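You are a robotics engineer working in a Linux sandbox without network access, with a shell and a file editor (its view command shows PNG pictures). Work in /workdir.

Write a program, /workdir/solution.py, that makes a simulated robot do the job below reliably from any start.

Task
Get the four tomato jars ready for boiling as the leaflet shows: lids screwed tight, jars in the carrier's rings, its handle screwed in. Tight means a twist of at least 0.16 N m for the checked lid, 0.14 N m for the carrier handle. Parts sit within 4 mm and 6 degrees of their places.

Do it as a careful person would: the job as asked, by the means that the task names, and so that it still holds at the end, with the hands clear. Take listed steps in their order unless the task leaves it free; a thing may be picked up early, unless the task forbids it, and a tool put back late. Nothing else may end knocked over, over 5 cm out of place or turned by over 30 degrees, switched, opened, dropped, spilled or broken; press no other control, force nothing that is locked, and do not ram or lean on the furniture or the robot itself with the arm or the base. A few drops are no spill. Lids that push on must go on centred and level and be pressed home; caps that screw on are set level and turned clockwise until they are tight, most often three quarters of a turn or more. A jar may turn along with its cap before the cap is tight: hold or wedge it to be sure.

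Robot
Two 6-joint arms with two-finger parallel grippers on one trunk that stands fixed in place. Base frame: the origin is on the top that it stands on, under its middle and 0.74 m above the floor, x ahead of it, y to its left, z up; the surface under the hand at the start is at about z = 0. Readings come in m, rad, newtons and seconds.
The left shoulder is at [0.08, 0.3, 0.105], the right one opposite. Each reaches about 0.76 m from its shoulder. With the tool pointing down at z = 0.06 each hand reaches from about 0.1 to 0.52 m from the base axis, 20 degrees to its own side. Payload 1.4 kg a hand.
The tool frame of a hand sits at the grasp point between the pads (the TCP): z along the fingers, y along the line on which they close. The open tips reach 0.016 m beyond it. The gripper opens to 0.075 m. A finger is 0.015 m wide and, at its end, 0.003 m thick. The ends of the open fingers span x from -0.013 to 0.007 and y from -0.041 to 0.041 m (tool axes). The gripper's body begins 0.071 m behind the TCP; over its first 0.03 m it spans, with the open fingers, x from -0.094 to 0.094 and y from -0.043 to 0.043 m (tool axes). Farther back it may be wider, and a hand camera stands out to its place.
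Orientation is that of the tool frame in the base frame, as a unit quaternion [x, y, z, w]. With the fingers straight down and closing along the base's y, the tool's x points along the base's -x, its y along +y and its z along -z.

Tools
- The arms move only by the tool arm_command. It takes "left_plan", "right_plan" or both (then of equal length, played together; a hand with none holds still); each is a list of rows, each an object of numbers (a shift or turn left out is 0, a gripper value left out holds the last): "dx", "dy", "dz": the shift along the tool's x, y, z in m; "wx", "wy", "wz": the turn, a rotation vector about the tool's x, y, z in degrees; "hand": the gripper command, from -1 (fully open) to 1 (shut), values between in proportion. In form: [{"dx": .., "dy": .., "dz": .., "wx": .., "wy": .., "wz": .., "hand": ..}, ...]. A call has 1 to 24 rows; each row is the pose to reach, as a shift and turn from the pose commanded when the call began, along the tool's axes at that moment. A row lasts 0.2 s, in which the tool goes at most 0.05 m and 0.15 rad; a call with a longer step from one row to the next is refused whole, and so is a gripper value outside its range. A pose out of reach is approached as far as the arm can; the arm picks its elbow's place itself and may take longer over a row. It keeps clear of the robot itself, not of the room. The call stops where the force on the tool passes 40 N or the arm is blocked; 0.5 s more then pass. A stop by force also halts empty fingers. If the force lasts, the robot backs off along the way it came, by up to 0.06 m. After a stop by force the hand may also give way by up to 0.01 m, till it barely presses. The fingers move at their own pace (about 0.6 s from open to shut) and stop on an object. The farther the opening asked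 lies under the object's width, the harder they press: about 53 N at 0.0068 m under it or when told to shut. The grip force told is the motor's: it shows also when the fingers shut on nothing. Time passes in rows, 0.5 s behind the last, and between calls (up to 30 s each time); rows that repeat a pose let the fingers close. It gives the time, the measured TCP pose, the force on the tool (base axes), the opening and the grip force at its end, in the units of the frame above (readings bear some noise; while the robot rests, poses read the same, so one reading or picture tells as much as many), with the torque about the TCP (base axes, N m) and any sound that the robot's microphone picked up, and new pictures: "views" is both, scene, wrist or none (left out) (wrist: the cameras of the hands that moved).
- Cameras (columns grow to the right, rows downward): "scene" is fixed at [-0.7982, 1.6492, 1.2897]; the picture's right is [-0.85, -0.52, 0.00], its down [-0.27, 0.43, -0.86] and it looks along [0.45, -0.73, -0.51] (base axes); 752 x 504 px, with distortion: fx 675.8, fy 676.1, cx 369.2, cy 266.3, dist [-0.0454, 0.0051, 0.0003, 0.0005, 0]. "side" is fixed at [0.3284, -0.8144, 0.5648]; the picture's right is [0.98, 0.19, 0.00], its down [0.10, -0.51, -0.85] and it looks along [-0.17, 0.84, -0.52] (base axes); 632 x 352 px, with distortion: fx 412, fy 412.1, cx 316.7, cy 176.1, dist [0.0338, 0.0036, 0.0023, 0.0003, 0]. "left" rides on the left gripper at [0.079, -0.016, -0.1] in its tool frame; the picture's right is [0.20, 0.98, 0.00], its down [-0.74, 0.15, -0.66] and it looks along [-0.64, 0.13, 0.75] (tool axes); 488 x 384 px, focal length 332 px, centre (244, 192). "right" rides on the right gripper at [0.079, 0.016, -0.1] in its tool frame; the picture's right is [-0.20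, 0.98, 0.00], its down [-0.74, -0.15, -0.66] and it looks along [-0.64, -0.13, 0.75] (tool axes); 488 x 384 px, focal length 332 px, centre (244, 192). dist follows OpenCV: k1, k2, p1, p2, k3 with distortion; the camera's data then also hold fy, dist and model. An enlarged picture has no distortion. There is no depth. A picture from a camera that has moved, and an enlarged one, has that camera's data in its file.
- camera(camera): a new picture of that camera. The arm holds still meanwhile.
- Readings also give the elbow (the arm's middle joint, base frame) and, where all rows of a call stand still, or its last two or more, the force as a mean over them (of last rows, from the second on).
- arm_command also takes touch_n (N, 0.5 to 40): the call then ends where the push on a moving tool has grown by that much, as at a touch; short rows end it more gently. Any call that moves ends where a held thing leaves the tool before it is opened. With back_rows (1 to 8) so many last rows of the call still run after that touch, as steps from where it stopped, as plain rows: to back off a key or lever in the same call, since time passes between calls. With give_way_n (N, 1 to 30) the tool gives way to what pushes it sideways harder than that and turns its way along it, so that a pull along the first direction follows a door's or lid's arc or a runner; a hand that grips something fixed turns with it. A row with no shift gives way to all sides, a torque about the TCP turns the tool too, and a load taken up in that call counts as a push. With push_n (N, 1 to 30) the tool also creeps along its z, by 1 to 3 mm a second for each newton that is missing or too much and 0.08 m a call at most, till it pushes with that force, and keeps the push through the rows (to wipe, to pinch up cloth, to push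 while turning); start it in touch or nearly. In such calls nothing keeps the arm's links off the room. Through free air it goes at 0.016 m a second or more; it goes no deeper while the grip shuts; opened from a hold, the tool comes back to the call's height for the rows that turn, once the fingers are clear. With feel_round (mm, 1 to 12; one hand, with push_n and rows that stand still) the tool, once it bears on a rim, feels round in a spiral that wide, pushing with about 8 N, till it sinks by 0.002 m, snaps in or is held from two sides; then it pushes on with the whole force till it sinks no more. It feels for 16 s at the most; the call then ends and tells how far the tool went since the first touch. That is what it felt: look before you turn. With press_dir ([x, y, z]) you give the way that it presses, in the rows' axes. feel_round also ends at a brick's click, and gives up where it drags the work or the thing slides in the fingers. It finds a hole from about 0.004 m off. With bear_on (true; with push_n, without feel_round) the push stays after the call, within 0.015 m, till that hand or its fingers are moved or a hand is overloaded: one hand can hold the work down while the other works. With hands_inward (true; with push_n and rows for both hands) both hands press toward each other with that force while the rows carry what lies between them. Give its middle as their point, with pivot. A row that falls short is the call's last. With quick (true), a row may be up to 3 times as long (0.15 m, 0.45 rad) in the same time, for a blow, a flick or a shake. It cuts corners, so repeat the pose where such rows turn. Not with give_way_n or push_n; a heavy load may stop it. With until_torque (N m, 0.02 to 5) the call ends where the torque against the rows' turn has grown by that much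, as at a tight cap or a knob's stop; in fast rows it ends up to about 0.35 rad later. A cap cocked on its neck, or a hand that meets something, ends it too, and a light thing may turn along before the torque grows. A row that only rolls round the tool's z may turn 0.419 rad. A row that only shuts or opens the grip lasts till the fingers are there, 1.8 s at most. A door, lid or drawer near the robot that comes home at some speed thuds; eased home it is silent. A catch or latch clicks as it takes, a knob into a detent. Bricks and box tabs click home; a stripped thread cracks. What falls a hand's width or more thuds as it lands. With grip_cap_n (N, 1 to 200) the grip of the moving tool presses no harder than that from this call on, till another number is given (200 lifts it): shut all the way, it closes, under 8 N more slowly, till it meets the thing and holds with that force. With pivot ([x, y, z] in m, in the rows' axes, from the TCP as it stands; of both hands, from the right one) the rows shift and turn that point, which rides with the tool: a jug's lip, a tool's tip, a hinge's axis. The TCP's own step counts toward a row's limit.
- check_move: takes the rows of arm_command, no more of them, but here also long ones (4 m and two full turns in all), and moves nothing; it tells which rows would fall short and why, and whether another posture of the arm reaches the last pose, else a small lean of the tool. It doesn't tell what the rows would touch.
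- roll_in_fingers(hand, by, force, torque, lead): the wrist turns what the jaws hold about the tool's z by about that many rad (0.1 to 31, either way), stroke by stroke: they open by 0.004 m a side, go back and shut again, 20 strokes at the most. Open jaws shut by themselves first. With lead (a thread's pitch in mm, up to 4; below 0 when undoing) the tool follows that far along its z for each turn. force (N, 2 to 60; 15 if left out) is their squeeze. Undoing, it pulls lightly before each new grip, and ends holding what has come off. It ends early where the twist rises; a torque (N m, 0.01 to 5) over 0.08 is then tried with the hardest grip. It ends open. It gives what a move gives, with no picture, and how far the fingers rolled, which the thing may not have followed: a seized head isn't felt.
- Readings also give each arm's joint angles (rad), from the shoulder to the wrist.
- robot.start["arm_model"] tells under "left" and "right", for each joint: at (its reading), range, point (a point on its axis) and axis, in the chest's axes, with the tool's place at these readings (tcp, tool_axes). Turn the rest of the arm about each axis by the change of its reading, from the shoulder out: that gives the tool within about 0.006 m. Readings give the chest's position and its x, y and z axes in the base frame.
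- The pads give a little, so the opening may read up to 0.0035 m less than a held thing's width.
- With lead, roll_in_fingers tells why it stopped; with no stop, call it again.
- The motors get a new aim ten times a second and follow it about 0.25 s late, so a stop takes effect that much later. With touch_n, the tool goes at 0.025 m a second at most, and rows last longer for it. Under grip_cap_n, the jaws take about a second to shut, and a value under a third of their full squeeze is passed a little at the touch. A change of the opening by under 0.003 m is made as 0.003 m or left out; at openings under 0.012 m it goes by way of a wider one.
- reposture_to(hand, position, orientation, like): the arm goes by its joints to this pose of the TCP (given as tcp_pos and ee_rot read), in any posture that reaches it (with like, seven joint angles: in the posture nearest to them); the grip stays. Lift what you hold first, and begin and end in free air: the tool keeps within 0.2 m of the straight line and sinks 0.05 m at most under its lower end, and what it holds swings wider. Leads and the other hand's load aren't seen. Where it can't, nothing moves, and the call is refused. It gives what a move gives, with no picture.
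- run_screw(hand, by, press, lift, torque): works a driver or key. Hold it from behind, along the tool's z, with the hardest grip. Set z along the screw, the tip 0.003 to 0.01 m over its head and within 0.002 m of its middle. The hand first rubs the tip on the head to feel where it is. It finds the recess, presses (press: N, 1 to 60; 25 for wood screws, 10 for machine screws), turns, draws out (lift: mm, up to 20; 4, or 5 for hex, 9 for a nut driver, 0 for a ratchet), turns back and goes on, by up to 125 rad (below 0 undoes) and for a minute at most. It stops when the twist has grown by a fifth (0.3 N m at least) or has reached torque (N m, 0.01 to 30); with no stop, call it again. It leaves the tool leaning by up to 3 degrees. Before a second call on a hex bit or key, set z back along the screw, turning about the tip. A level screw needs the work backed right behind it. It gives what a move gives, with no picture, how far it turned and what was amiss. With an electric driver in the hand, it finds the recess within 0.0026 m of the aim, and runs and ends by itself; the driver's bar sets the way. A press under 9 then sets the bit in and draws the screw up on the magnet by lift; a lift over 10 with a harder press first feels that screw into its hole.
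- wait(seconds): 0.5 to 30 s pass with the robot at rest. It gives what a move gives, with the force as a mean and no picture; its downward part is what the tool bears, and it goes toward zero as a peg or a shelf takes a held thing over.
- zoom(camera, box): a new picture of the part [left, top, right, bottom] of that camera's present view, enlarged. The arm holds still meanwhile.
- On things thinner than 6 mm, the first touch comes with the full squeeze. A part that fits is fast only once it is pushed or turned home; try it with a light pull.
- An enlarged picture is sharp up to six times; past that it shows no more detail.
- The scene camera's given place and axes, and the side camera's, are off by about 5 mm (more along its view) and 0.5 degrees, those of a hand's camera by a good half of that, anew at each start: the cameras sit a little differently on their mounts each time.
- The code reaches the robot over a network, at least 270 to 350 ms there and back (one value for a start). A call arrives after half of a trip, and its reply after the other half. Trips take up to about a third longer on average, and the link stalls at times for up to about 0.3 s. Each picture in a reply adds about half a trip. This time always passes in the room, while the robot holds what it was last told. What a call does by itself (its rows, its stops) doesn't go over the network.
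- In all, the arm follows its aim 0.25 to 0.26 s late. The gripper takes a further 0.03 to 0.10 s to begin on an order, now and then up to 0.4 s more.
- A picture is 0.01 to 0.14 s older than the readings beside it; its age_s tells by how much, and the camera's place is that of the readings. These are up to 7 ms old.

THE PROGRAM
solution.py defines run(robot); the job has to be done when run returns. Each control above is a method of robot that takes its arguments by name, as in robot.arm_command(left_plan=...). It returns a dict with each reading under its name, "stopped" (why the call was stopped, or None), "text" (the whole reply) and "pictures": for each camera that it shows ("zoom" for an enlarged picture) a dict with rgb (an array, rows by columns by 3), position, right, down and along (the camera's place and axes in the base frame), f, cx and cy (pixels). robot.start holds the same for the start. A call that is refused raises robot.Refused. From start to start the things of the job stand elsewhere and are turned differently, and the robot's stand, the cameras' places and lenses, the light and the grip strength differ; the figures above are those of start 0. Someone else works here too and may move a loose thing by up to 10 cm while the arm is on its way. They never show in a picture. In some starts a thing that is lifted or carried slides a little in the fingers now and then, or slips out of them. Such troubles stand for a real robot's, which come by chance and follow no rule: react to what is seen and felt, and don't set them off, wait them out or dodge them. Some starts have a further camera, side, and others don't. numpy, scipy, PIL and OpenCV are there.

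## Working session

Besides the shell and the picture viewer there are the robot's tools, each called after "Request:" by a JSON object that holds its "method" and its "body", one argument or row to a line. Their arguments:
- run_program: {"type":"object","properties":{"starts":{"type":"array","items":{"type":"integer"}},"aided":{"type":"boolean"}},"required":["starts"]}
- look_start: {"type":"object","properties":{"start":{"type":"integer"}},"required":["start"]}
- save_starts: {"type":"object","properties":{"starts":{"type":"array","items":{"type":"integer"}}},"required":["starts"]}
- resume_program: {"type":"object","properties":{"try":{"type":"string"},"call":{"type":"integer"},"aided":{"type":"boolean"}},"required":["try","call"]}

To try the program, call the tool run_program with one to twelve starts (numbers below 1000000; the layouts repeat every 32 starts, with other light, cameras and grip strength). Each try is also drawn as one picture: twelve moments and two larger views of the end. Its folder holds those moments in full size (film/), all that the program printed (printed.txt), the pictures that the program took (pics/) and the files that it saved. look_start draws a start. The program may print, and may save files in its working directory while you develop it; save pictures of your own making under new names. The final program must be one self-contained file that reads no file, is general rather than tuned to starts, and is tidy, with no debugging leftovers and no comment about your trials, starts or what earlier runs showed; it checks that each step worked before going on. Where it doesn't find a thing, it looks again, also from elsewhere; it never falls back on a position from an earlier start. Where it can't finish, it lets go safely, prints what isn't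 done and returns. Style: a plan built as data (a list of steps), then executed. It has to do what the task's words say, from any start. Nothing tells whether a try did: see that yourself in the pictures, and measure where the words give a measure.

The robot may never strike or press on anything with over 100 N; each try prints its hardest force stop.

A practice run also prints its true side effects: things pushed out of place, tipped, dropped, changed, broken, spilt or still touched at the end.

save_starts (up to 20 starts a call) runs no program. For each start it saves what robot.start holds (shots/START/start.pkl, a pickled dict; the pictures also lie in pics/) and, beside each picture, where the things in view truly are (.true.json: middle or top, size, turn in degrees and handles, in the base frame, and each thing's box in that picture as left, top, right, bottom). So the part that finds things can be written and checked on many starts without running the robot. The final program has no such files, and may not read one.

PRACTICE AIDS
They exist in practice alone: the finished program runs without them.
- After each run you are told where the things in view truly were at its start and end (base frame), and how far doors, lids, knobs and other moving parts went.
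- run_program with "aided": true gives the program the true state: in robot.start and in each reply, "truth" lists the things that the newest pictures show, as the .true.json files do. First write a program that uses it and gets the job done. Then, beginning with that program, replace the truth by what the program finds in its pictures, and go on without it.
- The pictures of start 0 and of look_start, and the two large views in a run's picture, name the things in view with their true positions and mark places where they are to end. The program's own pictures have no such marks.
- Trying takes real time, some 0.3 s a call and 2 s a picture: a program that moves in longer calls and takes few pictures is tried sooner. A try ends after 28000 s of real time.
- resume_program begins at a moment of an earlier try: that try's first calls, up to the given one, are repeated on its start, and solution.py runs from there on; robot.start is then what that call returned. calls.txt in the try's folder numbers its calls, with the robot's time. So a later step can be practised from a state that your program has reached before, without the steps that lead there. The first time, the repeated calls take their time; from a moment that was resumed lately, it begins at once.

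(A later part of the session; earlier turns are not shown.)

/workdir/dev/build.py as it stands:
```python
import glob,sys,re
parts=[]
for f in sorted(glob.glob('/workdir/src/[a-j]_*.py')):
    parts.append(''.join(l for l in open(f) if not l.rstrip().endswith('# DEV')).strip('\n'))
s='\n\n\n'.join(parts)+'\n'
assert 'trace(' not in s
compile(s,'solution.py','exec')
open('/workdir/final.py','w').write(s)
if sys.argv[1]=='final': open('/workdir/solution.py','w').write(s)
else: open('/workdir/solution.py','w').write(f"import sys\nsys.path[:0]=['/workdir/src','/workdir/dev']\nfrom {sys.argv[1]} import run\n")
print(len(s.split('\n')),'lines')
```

View /workdir/v/a.png

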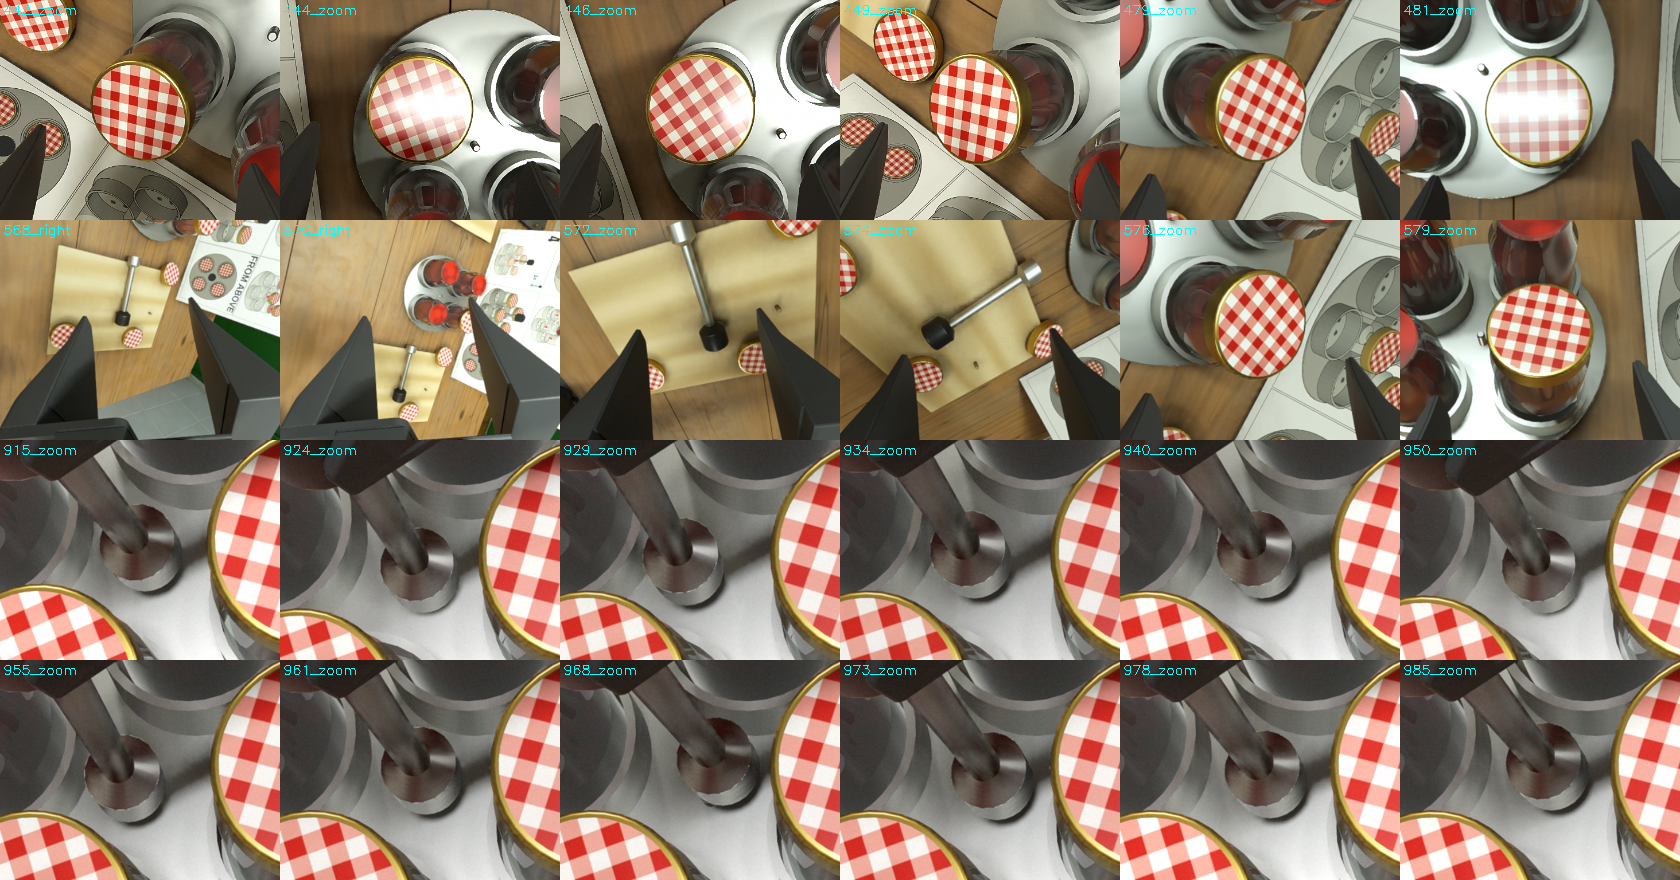

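```bash
cd /workdir/dev && cat > x14.py <<'E'
"""probe: prints the readings at a moment and takes pictures"""
import numpy as np,cv2
from scipy.spatial.transform import Rotation
def run(robot):
    s=robot.start
    for h in('left','right'):
        R=Rotation.from_quat(s[h+'_ee_rot']).as_matrix()
        print(h,s[h+'_tcp_pos'],'z',R[:,2].round(2),'x',R[:,0].round(2),'w',s[h+'_width'],'g',s[h+'_grip_force'],'F',s[h+'_force'])
    ims=[]
    for h in('left','right'):
        r=robot.camera(camera=h);ims.append(cv2.resize(r['pictures'][h]['rgb'],(640,500)))
    print([(x['name'],x['centre'],x['tilt']) for x in r['truth'] if x['centre'][2]>0.04 and 'leaf' not in x['name']])
    cv2.imwrite('probe.png',np.hstack(ims)[...,::-1])
E
python3 build.py x14
```

```text
2357 lines
```

Request:
{"method": "resume_program", "body": {
  "try": "045_start32031",
  "call": 554,
  "aided": true
}}

```text
start 32031: the program ran to its end; ended at 1161 s after 2 calls; force stops 0; side effects: bm lid0 is still touched; bm jar3 is still touched; picture: runs/047_start32031/film.png
truly, at the start (base frame, m): jar carrier middle [0.375, 0.021, 0.016], turned 93.0 degrees; tomato jar middle [0.302, 0.328, 0.051], turned -156.0 degrees; tomato jar middle [0.282, 0.11, 0.027], turned 158.0 degrees; tomato jar middle [0.43, 0.351, 0.051], turned 10.0 degrees; tomato jar middle [0.386, 0.19, 0.051], turned 2.0 degrees; checked lid middle [0.235, -0.126, 0.016], turned -10.0 degrees; checked lid middle [0.232, -0.279, 0.016], turned 55.0 degrees; checked lid middle [0.443, -0.126, 0.015], turned -56.0 degrees; checked lid middle [0.388, -0.287, 0.016], turned -107.0 degrees; carrier handle middle [0.342, -0.178, 0.024], turned 92.0 degrees; jar board middle [0.342, 0.284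, 0.005], turned -88.0 degrees; lid board middle [0.335, -0.223, 0.011], turned -90.0 degrees; trivet base middle [0.575, 0.367, 0.011], turned -90.0 degrees; preserves leaflet middle [0.595, 0.027, 0.133], turned -90.0 degrees; stave board middle [0.215, 0.317, -0.252], turned -90.0 degrees
truly, at the end (base frame, m): jar carrier middle [0.376, 0.021, 0.016], turned 93.0 degrees; tomato jar middle [0.336, -0.022, 0.05], turned 83.0 degrees; tomato jar middle [0.414, 0.061, 0.05], turned -2.0 degrees; tomato jar middle [0.334, 0.06, 0.05], turned 2.0 degrees; tomato jar middle [0.42, -0.02, 0.051], turned -68.0 degrees; checked lid middle [0.421, -0.021, 0.088], turned 76.0 degrees; checked lid middle [0.232, -0.279, 0.016], turned 55.0 degrees; checked lid middle [0.443, -0.126, 0.015], turned -56.0 degrees; checked lid middle [0.388, -0.287, 0.016], turned -107.0 degrees; carrier handle middle [0.339, -0.178, 0.024], turned 172.0 degrees; preserves leaflet middle [0.595, 0.027, 0.133], turned -90.0 degrees; lid board middle [0.335, -0.223, 0.011], turned -90.0 degrees; jar board middle [0.342, 0.284, 0.005], turned -88.0 degrees; trivet base middle [0.575, 0.367, 0.011], turned -90.0 degrees
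left [0.4111, -0.0005, 0.0928] z [ 0.3  -0.73 -0.61] x [-0.26  0.56 -0.79] w 0.0487 g 29.7 F [4.1, -1.4, 0.8]
right [0.4272, -0.0318, 0.0638] z [-0.14  0.7  -0.7 ] x [-0.    0.71  0.71] w 0.0549 g 45.4 F [0.6, -2.0, -0.2]
[('tomato jar', [0.336, -0.022, 0.05], 0), ('tomato jar', [0.414, 0.061, 0.05], 0), ('tomato jar', [0.334, 0.06, 0.05], 0), ('tomato jar', [0.42, -0.02, 0.051], 3), ('checked lid', [0.421, -0.021, 0.088], 3)]
```

View /workdir/runs/047_start32031/probe.png

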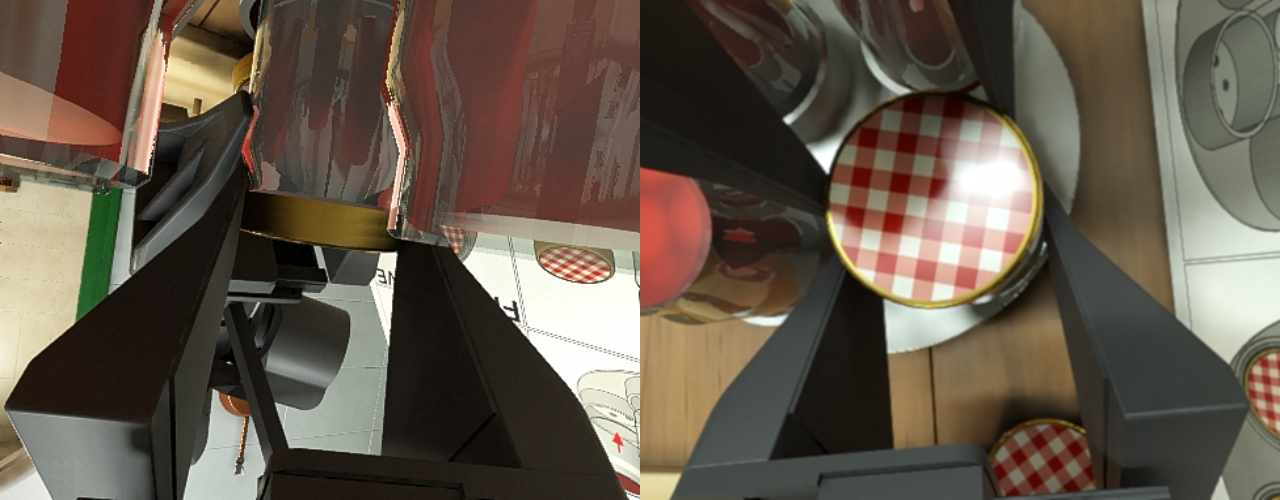

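```bash
cd /workdir && cp dev/final_044.txt solution.py; for r in 046_start32031 046_start1040; do awk '/STEP tighten lid/{p=1} /STEP set/{p=0} p' runs/$r/notes.txt | grep -E "STEP|again|turning|strokes|closed|pinched" | cut -c1-140 | head -24; done
```

```text
 741.7 c357 v99 STEP tighten lid 1
 753.7 c362 v101 again lid[421 -16  85] t1 h-81 err[ 1.7 -0.4 -2.2] tt0 ty50
 753.7 c362 v101 turning 3.03 365
 768.2 c368 v101 closed r[421.8 -27.2  57.6] F[-0.8 -0.4  0.1] M0.03 w55.0 g46
 768.2 c368 v101 pinched jar[421 -16  50] t0 h0 err[ 1.7 -0.4  0.2] tt0 ty-43 [-0.1]
 768.2 c368 v101 strokes left 38 28
 779.4 c374 v101 closed l[414.9  -9.9  96.8] F[-3.5  2.6 -0.7] M0.01 w52.1 g44
 792.2 c381 v101 closed l[414.4  -9.8  96.2] F[ 4.3 -3.   0.4] M-0.03 w52.5 g44
 820.0 c394 v103 again lid[421 -18  85] t0 h-39 err[ 1.7 -1.5 -2.4] tt0 ty35
1136.4 c557 v147 STEP tighten lid 2
1142.4 c561 v149 again lid[414  66  86] t1 h20 err[ 1.8  0.5 -1.4] tt0 ty-101
1142.4 c561 v149 turning 2.34 449
1157.0 c565 v149 closed l[413.7  76.4  62.6] F[3.8 0.8 0.5] M-0.04 w54.5 g43
1157.0 c565 v149 pinched jar[414  66  50] t0 h0 err[0.8 0.5 0. ] tt0 ty35 [-0.4]
1157.0 c565 v149 strokes right 38 34
1169.9 c572 v149 closed r[413.7  56.3  96. ] F[-1.1 -0.5  0. ] M-0.05 w52.4 g42
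1181.0 c577 v149 closed r[414.4  56.5  96.7] F[-5.9 -3.8 -0.7] M-0.05 w52.1 g50
1208.6 c589 v151 again lid[414  65  85] t1 h-18 err[ 1.4 -0.2 -2.4] tt0 ty-120
1333.8 c648 v162 STEP tighten lid 3
1345.9 c653 v164 again lid[341 -22  86] t1 h-40 err[ 1.7 -1.2 -1.1] tt0 ty12
1345.9 c653 v164 turning 2.41 1351
1378.4 c661 v164 closed r[330.  -19.8  62.3] F[-0.6 -0.1 -0.1] M-0.01 w54.7 g45
1378.4 c661 v164 pinched jar[341 -22  50] t0 h0 err[ 1.7 -0.2 -0.1] tt0 ty64 [-0.4]
1378.4 c661 v164 strokes left -8 28
 773.3 c368 v106 STEP tighten lid 1
 779.4 c372 v108 again lid[423  95  86] t1 h14 err[ 1.3  1.1 -1.3] tt0 ty-147
 779.4 c372 v108 turning 6.04 302
 807.7 c380 v108 closed r[426.5  85.1  58.8] F[-1.8 -1.1 -0.1] M0.00 w54.4 g51
 807.7 c380 v108 pinched jar[423  95  50] t0 h0 err[1.3 1.1 0. ] tt0 ty31 [0.2]
 807.7 c380 v108 strokes left 59 22
 819.4 c386 v108 closed l[420.9 105.2  95.3] F[1.1 0.6 2.4] M-0.10 w52.2 g49
 834.8 c394 v108 closed l[421.  106.1  94.3] F[-5.4  1.4  0.7] M0.00 w51.8 g59
 844.6 c400 v108 closed l[421.6 106.2  94.1] F[-3.1  1.2 -0.5] M-0.02 w52.2 g50
 874.9 c413 v110 again lid[424  92  86] t1 h5 err[ 2.   0.4 -1. ] tt0 ty-165
1013.7 c480 v122 STEP tighten lid 2
1019.2 c484 v124 again lid[429 173  85] t1 h17 err[ 1.5  1.1 -1.6] tt0 ty-169
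1019.2 c484 v124 turning 3.04 411
1034.1 c491 v124 closed l[429.6 184.6  64.6] F[3.  1.6 0.1] M-0.02 w55.1 g54
1034.1 c491 v124 pinched jar[429 173  50] t0 h0 err[0.5 1.1 0. ] tt0 ty158 [0.5]
1034.1 c491 v124 strokes right 52 28
1047.7 c497 v124 closed r[430.9 163.1  92. ] F[8.3 3.9 3.8] M0.15 w52.6 g52
1064.6 c505 v124 closed r[431.9 162.8  94. ] F[7.  5.4 3.9] M-0.05 w52.2 g59
1075.8 c514 v124 closed r[431.5 162.5  92.6] F[-7.9 -6.1  0.3] M0.03 w52.2 g49
1084.6 c519 v124 closed r[431.4 163.3  94. ] F[-4.9 -3.5  0.8] M-0.02 w52.2 g49
1114.0 c532 v126 again lid[430 174  86] t1 h22 err[ 2.3 -0.6 -1.1] tt0 ty174
1238.8 c593 v137 STEP tighten lid 3
1244.9 c597 v139 again lid[342  98  86] t1 h-105 err[ 1.  -0.  -0.6] tt0 ty143
1244.9 c597 v139 turning 1.04 1269
```

```bash
cd /workdir && cmp solution.py dev/final_044.txt && echo same && wc -l solution.py && python3 -m py_compile solution.py && echo compiles && grep -nE "open\(|np\.load|pickle|imread|imwrite|truth|\.save\(" solution.py; grep -niE "trial|start [0-9]|run 0[0-9]|earlier|debug|TODO|XXX" solution.py; sed -n 1,60p solution.py; tail -120 solution.py
```

```text
same
2356 solution.py
compiles
979:    Edges that an earlier picture from the same place shows too do not count."""
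"""Gets four tomato jars ready for boiling, in the leaflet's order: jars into the carrier's rings, lids, handle.

The hand cameras find everything; the carrier's drain holes show them how far the arms' readings are off.
make_plan lists the steps. Each one checks its result by sight and feel, and after a trouble the hands are
emptied, the table is looked over again and the step is tried anew.
"""

import contextlib
import copy
import itertools

import cv2
import numpy as np
from scipy import ndimage
from scipy.optimize import least_squares
from scipy.spatial import cKDTree
from scipy.spatial.transform import Rotation

# ---------------------------------------------------------------------------
# The parts (m)
# ---------------------------------------------------------------------------

JAR_R, JAR_H = 0.028, 0.082
LID_R, LID_H, CHECKS = 0.027, 0.012, 0.00972
HANDLE_L, KNOB_R, KNOB_L, SOCKET_R, SOCKET_L, ROD_R = 0.138, 0.0155, 0.028, 0.012, 0.018, 0.005
PLATE_R, PLATE_H, RING_R, RING_TOP = 0.092, 0.009, 0.033, 0.031
STUD_TOP, THREAD_TOP = 0.022, 0.015
BOARD_H, BOARD_HALF, PEG_AT = 0.010, np.array([0.13, 0.10]), 0.086
TRIVET_H, TRIVET_HALF = 0.022, 0.083
RINGS = 0.0403 * np.array([[1, 1, 0], [-1, 1, 0], [-1, -1, 0], [1, -1, 0]])
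RING_HOLES = np.array([[r * np.cos(a), r * np.sin(a), PLATE_H] for r, a in [(0, 0)] + [(0.017, k * np.pi / 3) for k in range(6)]])
HOLES = (RINGS[:, None] + RING_HOLES).reshape(-1, 3)

# ---------------------------------------------------------------------------
# Poses: 4 x 4 matrices, singly or in stacks
# ---------------------------------------------------------------------------

X, Y, Z = np.eye(3)
inv = np.linalg.inv
rad = np.radians
CIRCLE = np.array([[np.cos(a), np.sin(a), 0] for a in np.arange(48) * np.pi / 24])


def norm(v):
    return np.linalg.norm(v, axis=-1)


def unit(v):
    return v / np.maximum(norm(v), 1e-12)[..., None]


def angle(a, b):
    return np.arccos(np.clip((unit(a) * unit(b)).sum(-1), -1, 1))


def rot(axis, a):
    """Rotation matrices about the coordinate axis 0, 1 or 2."""
    a = np.asarray(a, float)
    i, j = (axis + 1) % 3, (axis + 2) % 3
    R = np.zeros(a.shape + (3, 3))
    helper.glide(backed(T, pinch.back), 0.015)
    check_tight(cell, cell.other(helper), lid, tight)


def check_tight(cell, arm, thing, tight):
    """A part is tight if the torque ended its turning, and it is seen to be down on its seat."""
    if not tight:
        raise Trouble(f"the {thing.kind.name} turns on and on")
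    if look_again(cell, arm, thing) > TIGHT_HEIGHT[thing.kind] + 0.003:
        raise Trouble(f"the {thing.kind.name} is not seen to be screwed home")
    thing.tight = True


def set_handle(cell, seat):
    """Stand the handle on the stud between the four jars."""
    rise = 0.095
    handle = choose(cell, HANDLE, seat_pose(cell, HANDLE, seat), rise)
    measure_load(cell, cell.nearer_arm(handle.at))
    places = seat_pose(cell, HANDLE, seat)[None]
    arm = fetch(cell, handle, places, rise)
    set_on_stud(cell, arm, bring_over(cell, arm, places, rise))
    confirm(cell, arm, let_go(arm), seat)


def tighten_handle(cell, seat):
    """The weight of the full carrier holds it still against the handle's twist."""
    handle = cell.seated(HANDLE, seat)
    handle.T = pose([*handle.at[:2], (SET_HEIGHT[HANDLE] + TIGHT_HEIGHT[HANDLE]) / 2])
    arm = plan_strokes(cell, handle, KNOB_TURNS)[0]
    look_again(cell, arm, handle)
    tight = screw(cell, handle, plan_strokes(cell, handle, KNOB_TURNS), HANDLE_TURN, 5, HANDLE_TORQUES, 0.2)
    check_tight(cell, arm, handle, tight)


def unload(cell, arm):
    """Put what a hand holds on a free place; failing that, on whatever is under it."""
    thing = arm.held.thing
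    for rest in 3 * thing.kind.rests:
        with reported(f"put the {thing.kind.name} down"):
            if arm.held:
                arm.glide(room_above(cell, arm, arm.T, LIFT), 0.015)
                put_down(cell, arm, free_places(cell, thing, rest, 150))
    if arm.held:
        arm.lower(0)
        let_go(arm)


def clear_hands(cell):
    """Put down what is held, and draw both arms back."""
    for arm in cell.arms:
        with reported(f"clear the {arm.hand} hand"):
            if arm.held:
                unload(cell, arm)
            elif arm.T[2, 3] < 0.16:
                arm.set_grip(max(arm.width, min(arm.width + 0.016, OPENING)))
                ways = np.array([backed(arm.T, 0.05), backed(arm.T, 0.025), raised(arm.T, 0.03), arm.T])
                arm.glide(ways[np.argmax(arm.reach(ways)[1] > 0.01)], 0.015)
    for arm in cell.arms:
        with reported(f"draw the {arm.hand} arm back"):
            cell.park(arm)


def recover(cell):
    """After a trouble, empty the hands and look over the whole table again."""
    clear_hands(cell)
    if cell.rings is None:
        return
    cell.mapped = False
    views = cell.survey()
    if len(cell.empty_rings()):
        carrier, hits, _ = max((track_carrier(view, cell.carrier, cell.empty_rings()) for view in views), key=lambda found: found[1])
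        carrier = carrier if hits > 5 else None
    else:
        carrier = find_full_carrier(views, cell.carrier)
    if carrier is not None and norm((carrier - cell.carrier)[:3, 3]) > 0.012:
        cell.move_carrier(carrier)
    find_parts(cell, views)


class Step:
    """One step of the plan: what to do, and how to tell that it is done."""

    def __init__(self, name, act, done, *args):
        self.name, self.act, self.done, self.args = name, act, done, args
        self.tries = 0


def make_plan():
    def is_(kind, state):
        return lambda cell, seat: bool(getattr(cell.seated(kind, seat), state, False))
    plan = [Step("find the carrier and the parts", map_table, lambda cell: cell.rings is not None)]
    plan += [Step(f"stand jar {k + 1} in its ring", seat_jar, is_(JAR, "upright"), k) for k in range(4)]
    for k in range(4):
        plan += [Step(f"set lid {k + 1} on its jar", set_lid, is_(LID, "upright"), k),
                 Step(f"screw lid {k + 1} down", run_lid_down, is_(LID, "down"), k),
                 Step(f"tighten lid {k + 1}", tighten_lid, is_(LID, "tight"), k)]
    return plan + [Step("set the handle on its stud", set_handle, is_(HANDLE, "upright"), STUD),
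                   Step("screw the handle tight", tighten_handle, is_(HANDLE, "tight"), STUD)]


def carry_out(cell, plan):
    """Do the first step that is not done, again and again; returns the steps that remain."""
    while True:
        remaining = [step for step in plan if not step.done(cell, *step.args)]
        if not remaining or remaining[0].tries == TRIES:
            return remaining
        step = remaining[0]
        step.tries += 1
        with reported(step.name):
            step.act(cell, *step.args)
            continue
        with reported("find the parts again"):
            recover(cell)


def run(robot):
    cell = Cell(robot)
    remaining = carry_out(cell, make_plan())
    clear_hands(cell)
    print("Not done: " + "; ".join(step.name for step in remaining) if remaining else "All done.")
```

```bash
cd /workdir && ls; ls -d */ | head; find . -maxdepth 2 -type d | grep -E "04[3-7]" | sort | head -60; ls dev
```

```text
__pycache__
dev
final.py
mont.py
pics
runs
shots
solution.py
src
start0
tools_dump.py
tools_dump2.py
v
__pycache__/
dev/
pics/
runs/
shots/
src/
start0/
v/
./runs/043_start64
./runs/043_start68
./runs/043_start69
./runs/043_start70
./runs/043_start73
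./runs/043_start74
./runs/043_start76
./runs/043_start78
./runs/043_start85
./runs/043_start91
./runs/043_start92
./runs/043_start94
./runs/044_start1007
./runs/044_start1009
./runs/044_start1010
./runs/044_start1014
./runs/044_start1015
./runs/044_start1017
./runs/044_start1018
./runs/044_start1026
./runs/044_start1031
./runs/044_start1037
./runs/044_start1040
./runs/044_start1053
./runs/045_start32001
./runs/045_start32003
./runs/045_start32008
./runs/045_start32011
./runs/045_start32019
./runs/045_start32020
./runs/045_start32024
./runs/045_start32031
./runs/045_start64002
./runs/045_start64006
./runs/045_start64016
./runs/045_start64029
./runs/046_start1040
./runs/046_start32031
./runs/046_start64006
./runs/047_start32031
004_start22.pkl
004_start24.pkl
007_start2.sight
007_start29.sight
007_start3.sight
007_start7.sight
__pycache__
arm0.py
b1.py
b2.py
b3.py
build.py
cam0.py
collect.py
collect2.py
data.py
devrun.py
dv.py
e1.py
e2.py
e3.py
e4.py
ed.py
ev.py
ev2.py
exp.py
final_036.txt
final_043.txt
final_044.txt
fs.py
hh.py
ht.py
ht2.py
jt.py
kin.py
kin0.py
l2.py
lg.py
ll.py
lt.py
mv.py
n1.py
p1.py
p2.py
p3.py
p4.py
p5.py
p6.py
p7.py
p8.py
p9.py
pre.py
r1.py
r2.py
r3.py
r4.py
r5.pkl
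r5.py
r6.py
r7.py
r8.py
rec.py
rubplot.py
st.py
state_0.pkl
state_15.pkl
state_16.pkl
state_20.pkl
state_22.pkl
state_24.pkl
state_27.pkl
state_29.pkl
state_6.pkl
state_8.pkl
sv.py
sv2.py
t1.py
t10.py
t11.py
t12.py
t13.py
t14.py
t15.py
t16.py
t17.py
t18.py
t19.py
t2.py
t20.py
t21.py
t22.py
t23.py
t24.py
t25.py
t26.py
t27.py
t28.py
t29.py
t3.py
t30.py
t31.py
t32.py
t33.py
t34.py
t35.py
t36.py
t37.py
t38.py
t39.py
t39n.py
t4.py
t40.py
t41.py
t42.py
t43.py
t44.py
t45.py
t46.py
t47.py
t48.py
t49.py
t5.py
t50.py
t51.py
t52.py
t53.py
t54.py
t55.py
t6.py
t7.py
t8.py
t9.py
tt.py
u1.py
u2.py
u3.py
u4.py
u5.py
vv.py
x1.py
x10.py
x11.py
x12.py
x13.py
x14.py
x2.py
x3.py
x4.py
x5.py
x6.py
x7.py
x8.py
x9.py
```

```bash
cd /workdir && python3 -c "
import os,re
s=[int(d.split('start')[1]) for d in os.listdir('runs') if re.match(r'04[45]_start\d+$',d)]
c=sorted({x%32 for x in s}); print(c); print([k for k in range(32) if k not in c])
print([96000+k for k in range(32) if k not in c])
print(sorted({int(d.split('start')[1]) for d in os.listdir('runs') if re.match(r'\d+_start\d+$',d)})[-30:])
"
```

```text
[1, 2, 3, 6, 7, 8, 11, 13, 15, 16, 17, 18, 19, 20, 22, 23, 24, 25, 26, 29, 31]
[0, 4, 5, 9, 10, 12, 14, 21, 27, 28, 30]
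[96000, 96004, 96005, 96009, 96010, 96012, 96014, 96021, 96027, 96028, 96030]
[76, 78, 85, 91, 92, 94, 1007, 1009, 1010, 1014, 1015, 1017, 1018, 1026, 1031, 1037, 1040, 1053, 32001, 32003, 32008, 32011, 32019, 32020, 32024, 32031, 64002, 64006, 64016, 64029]
```

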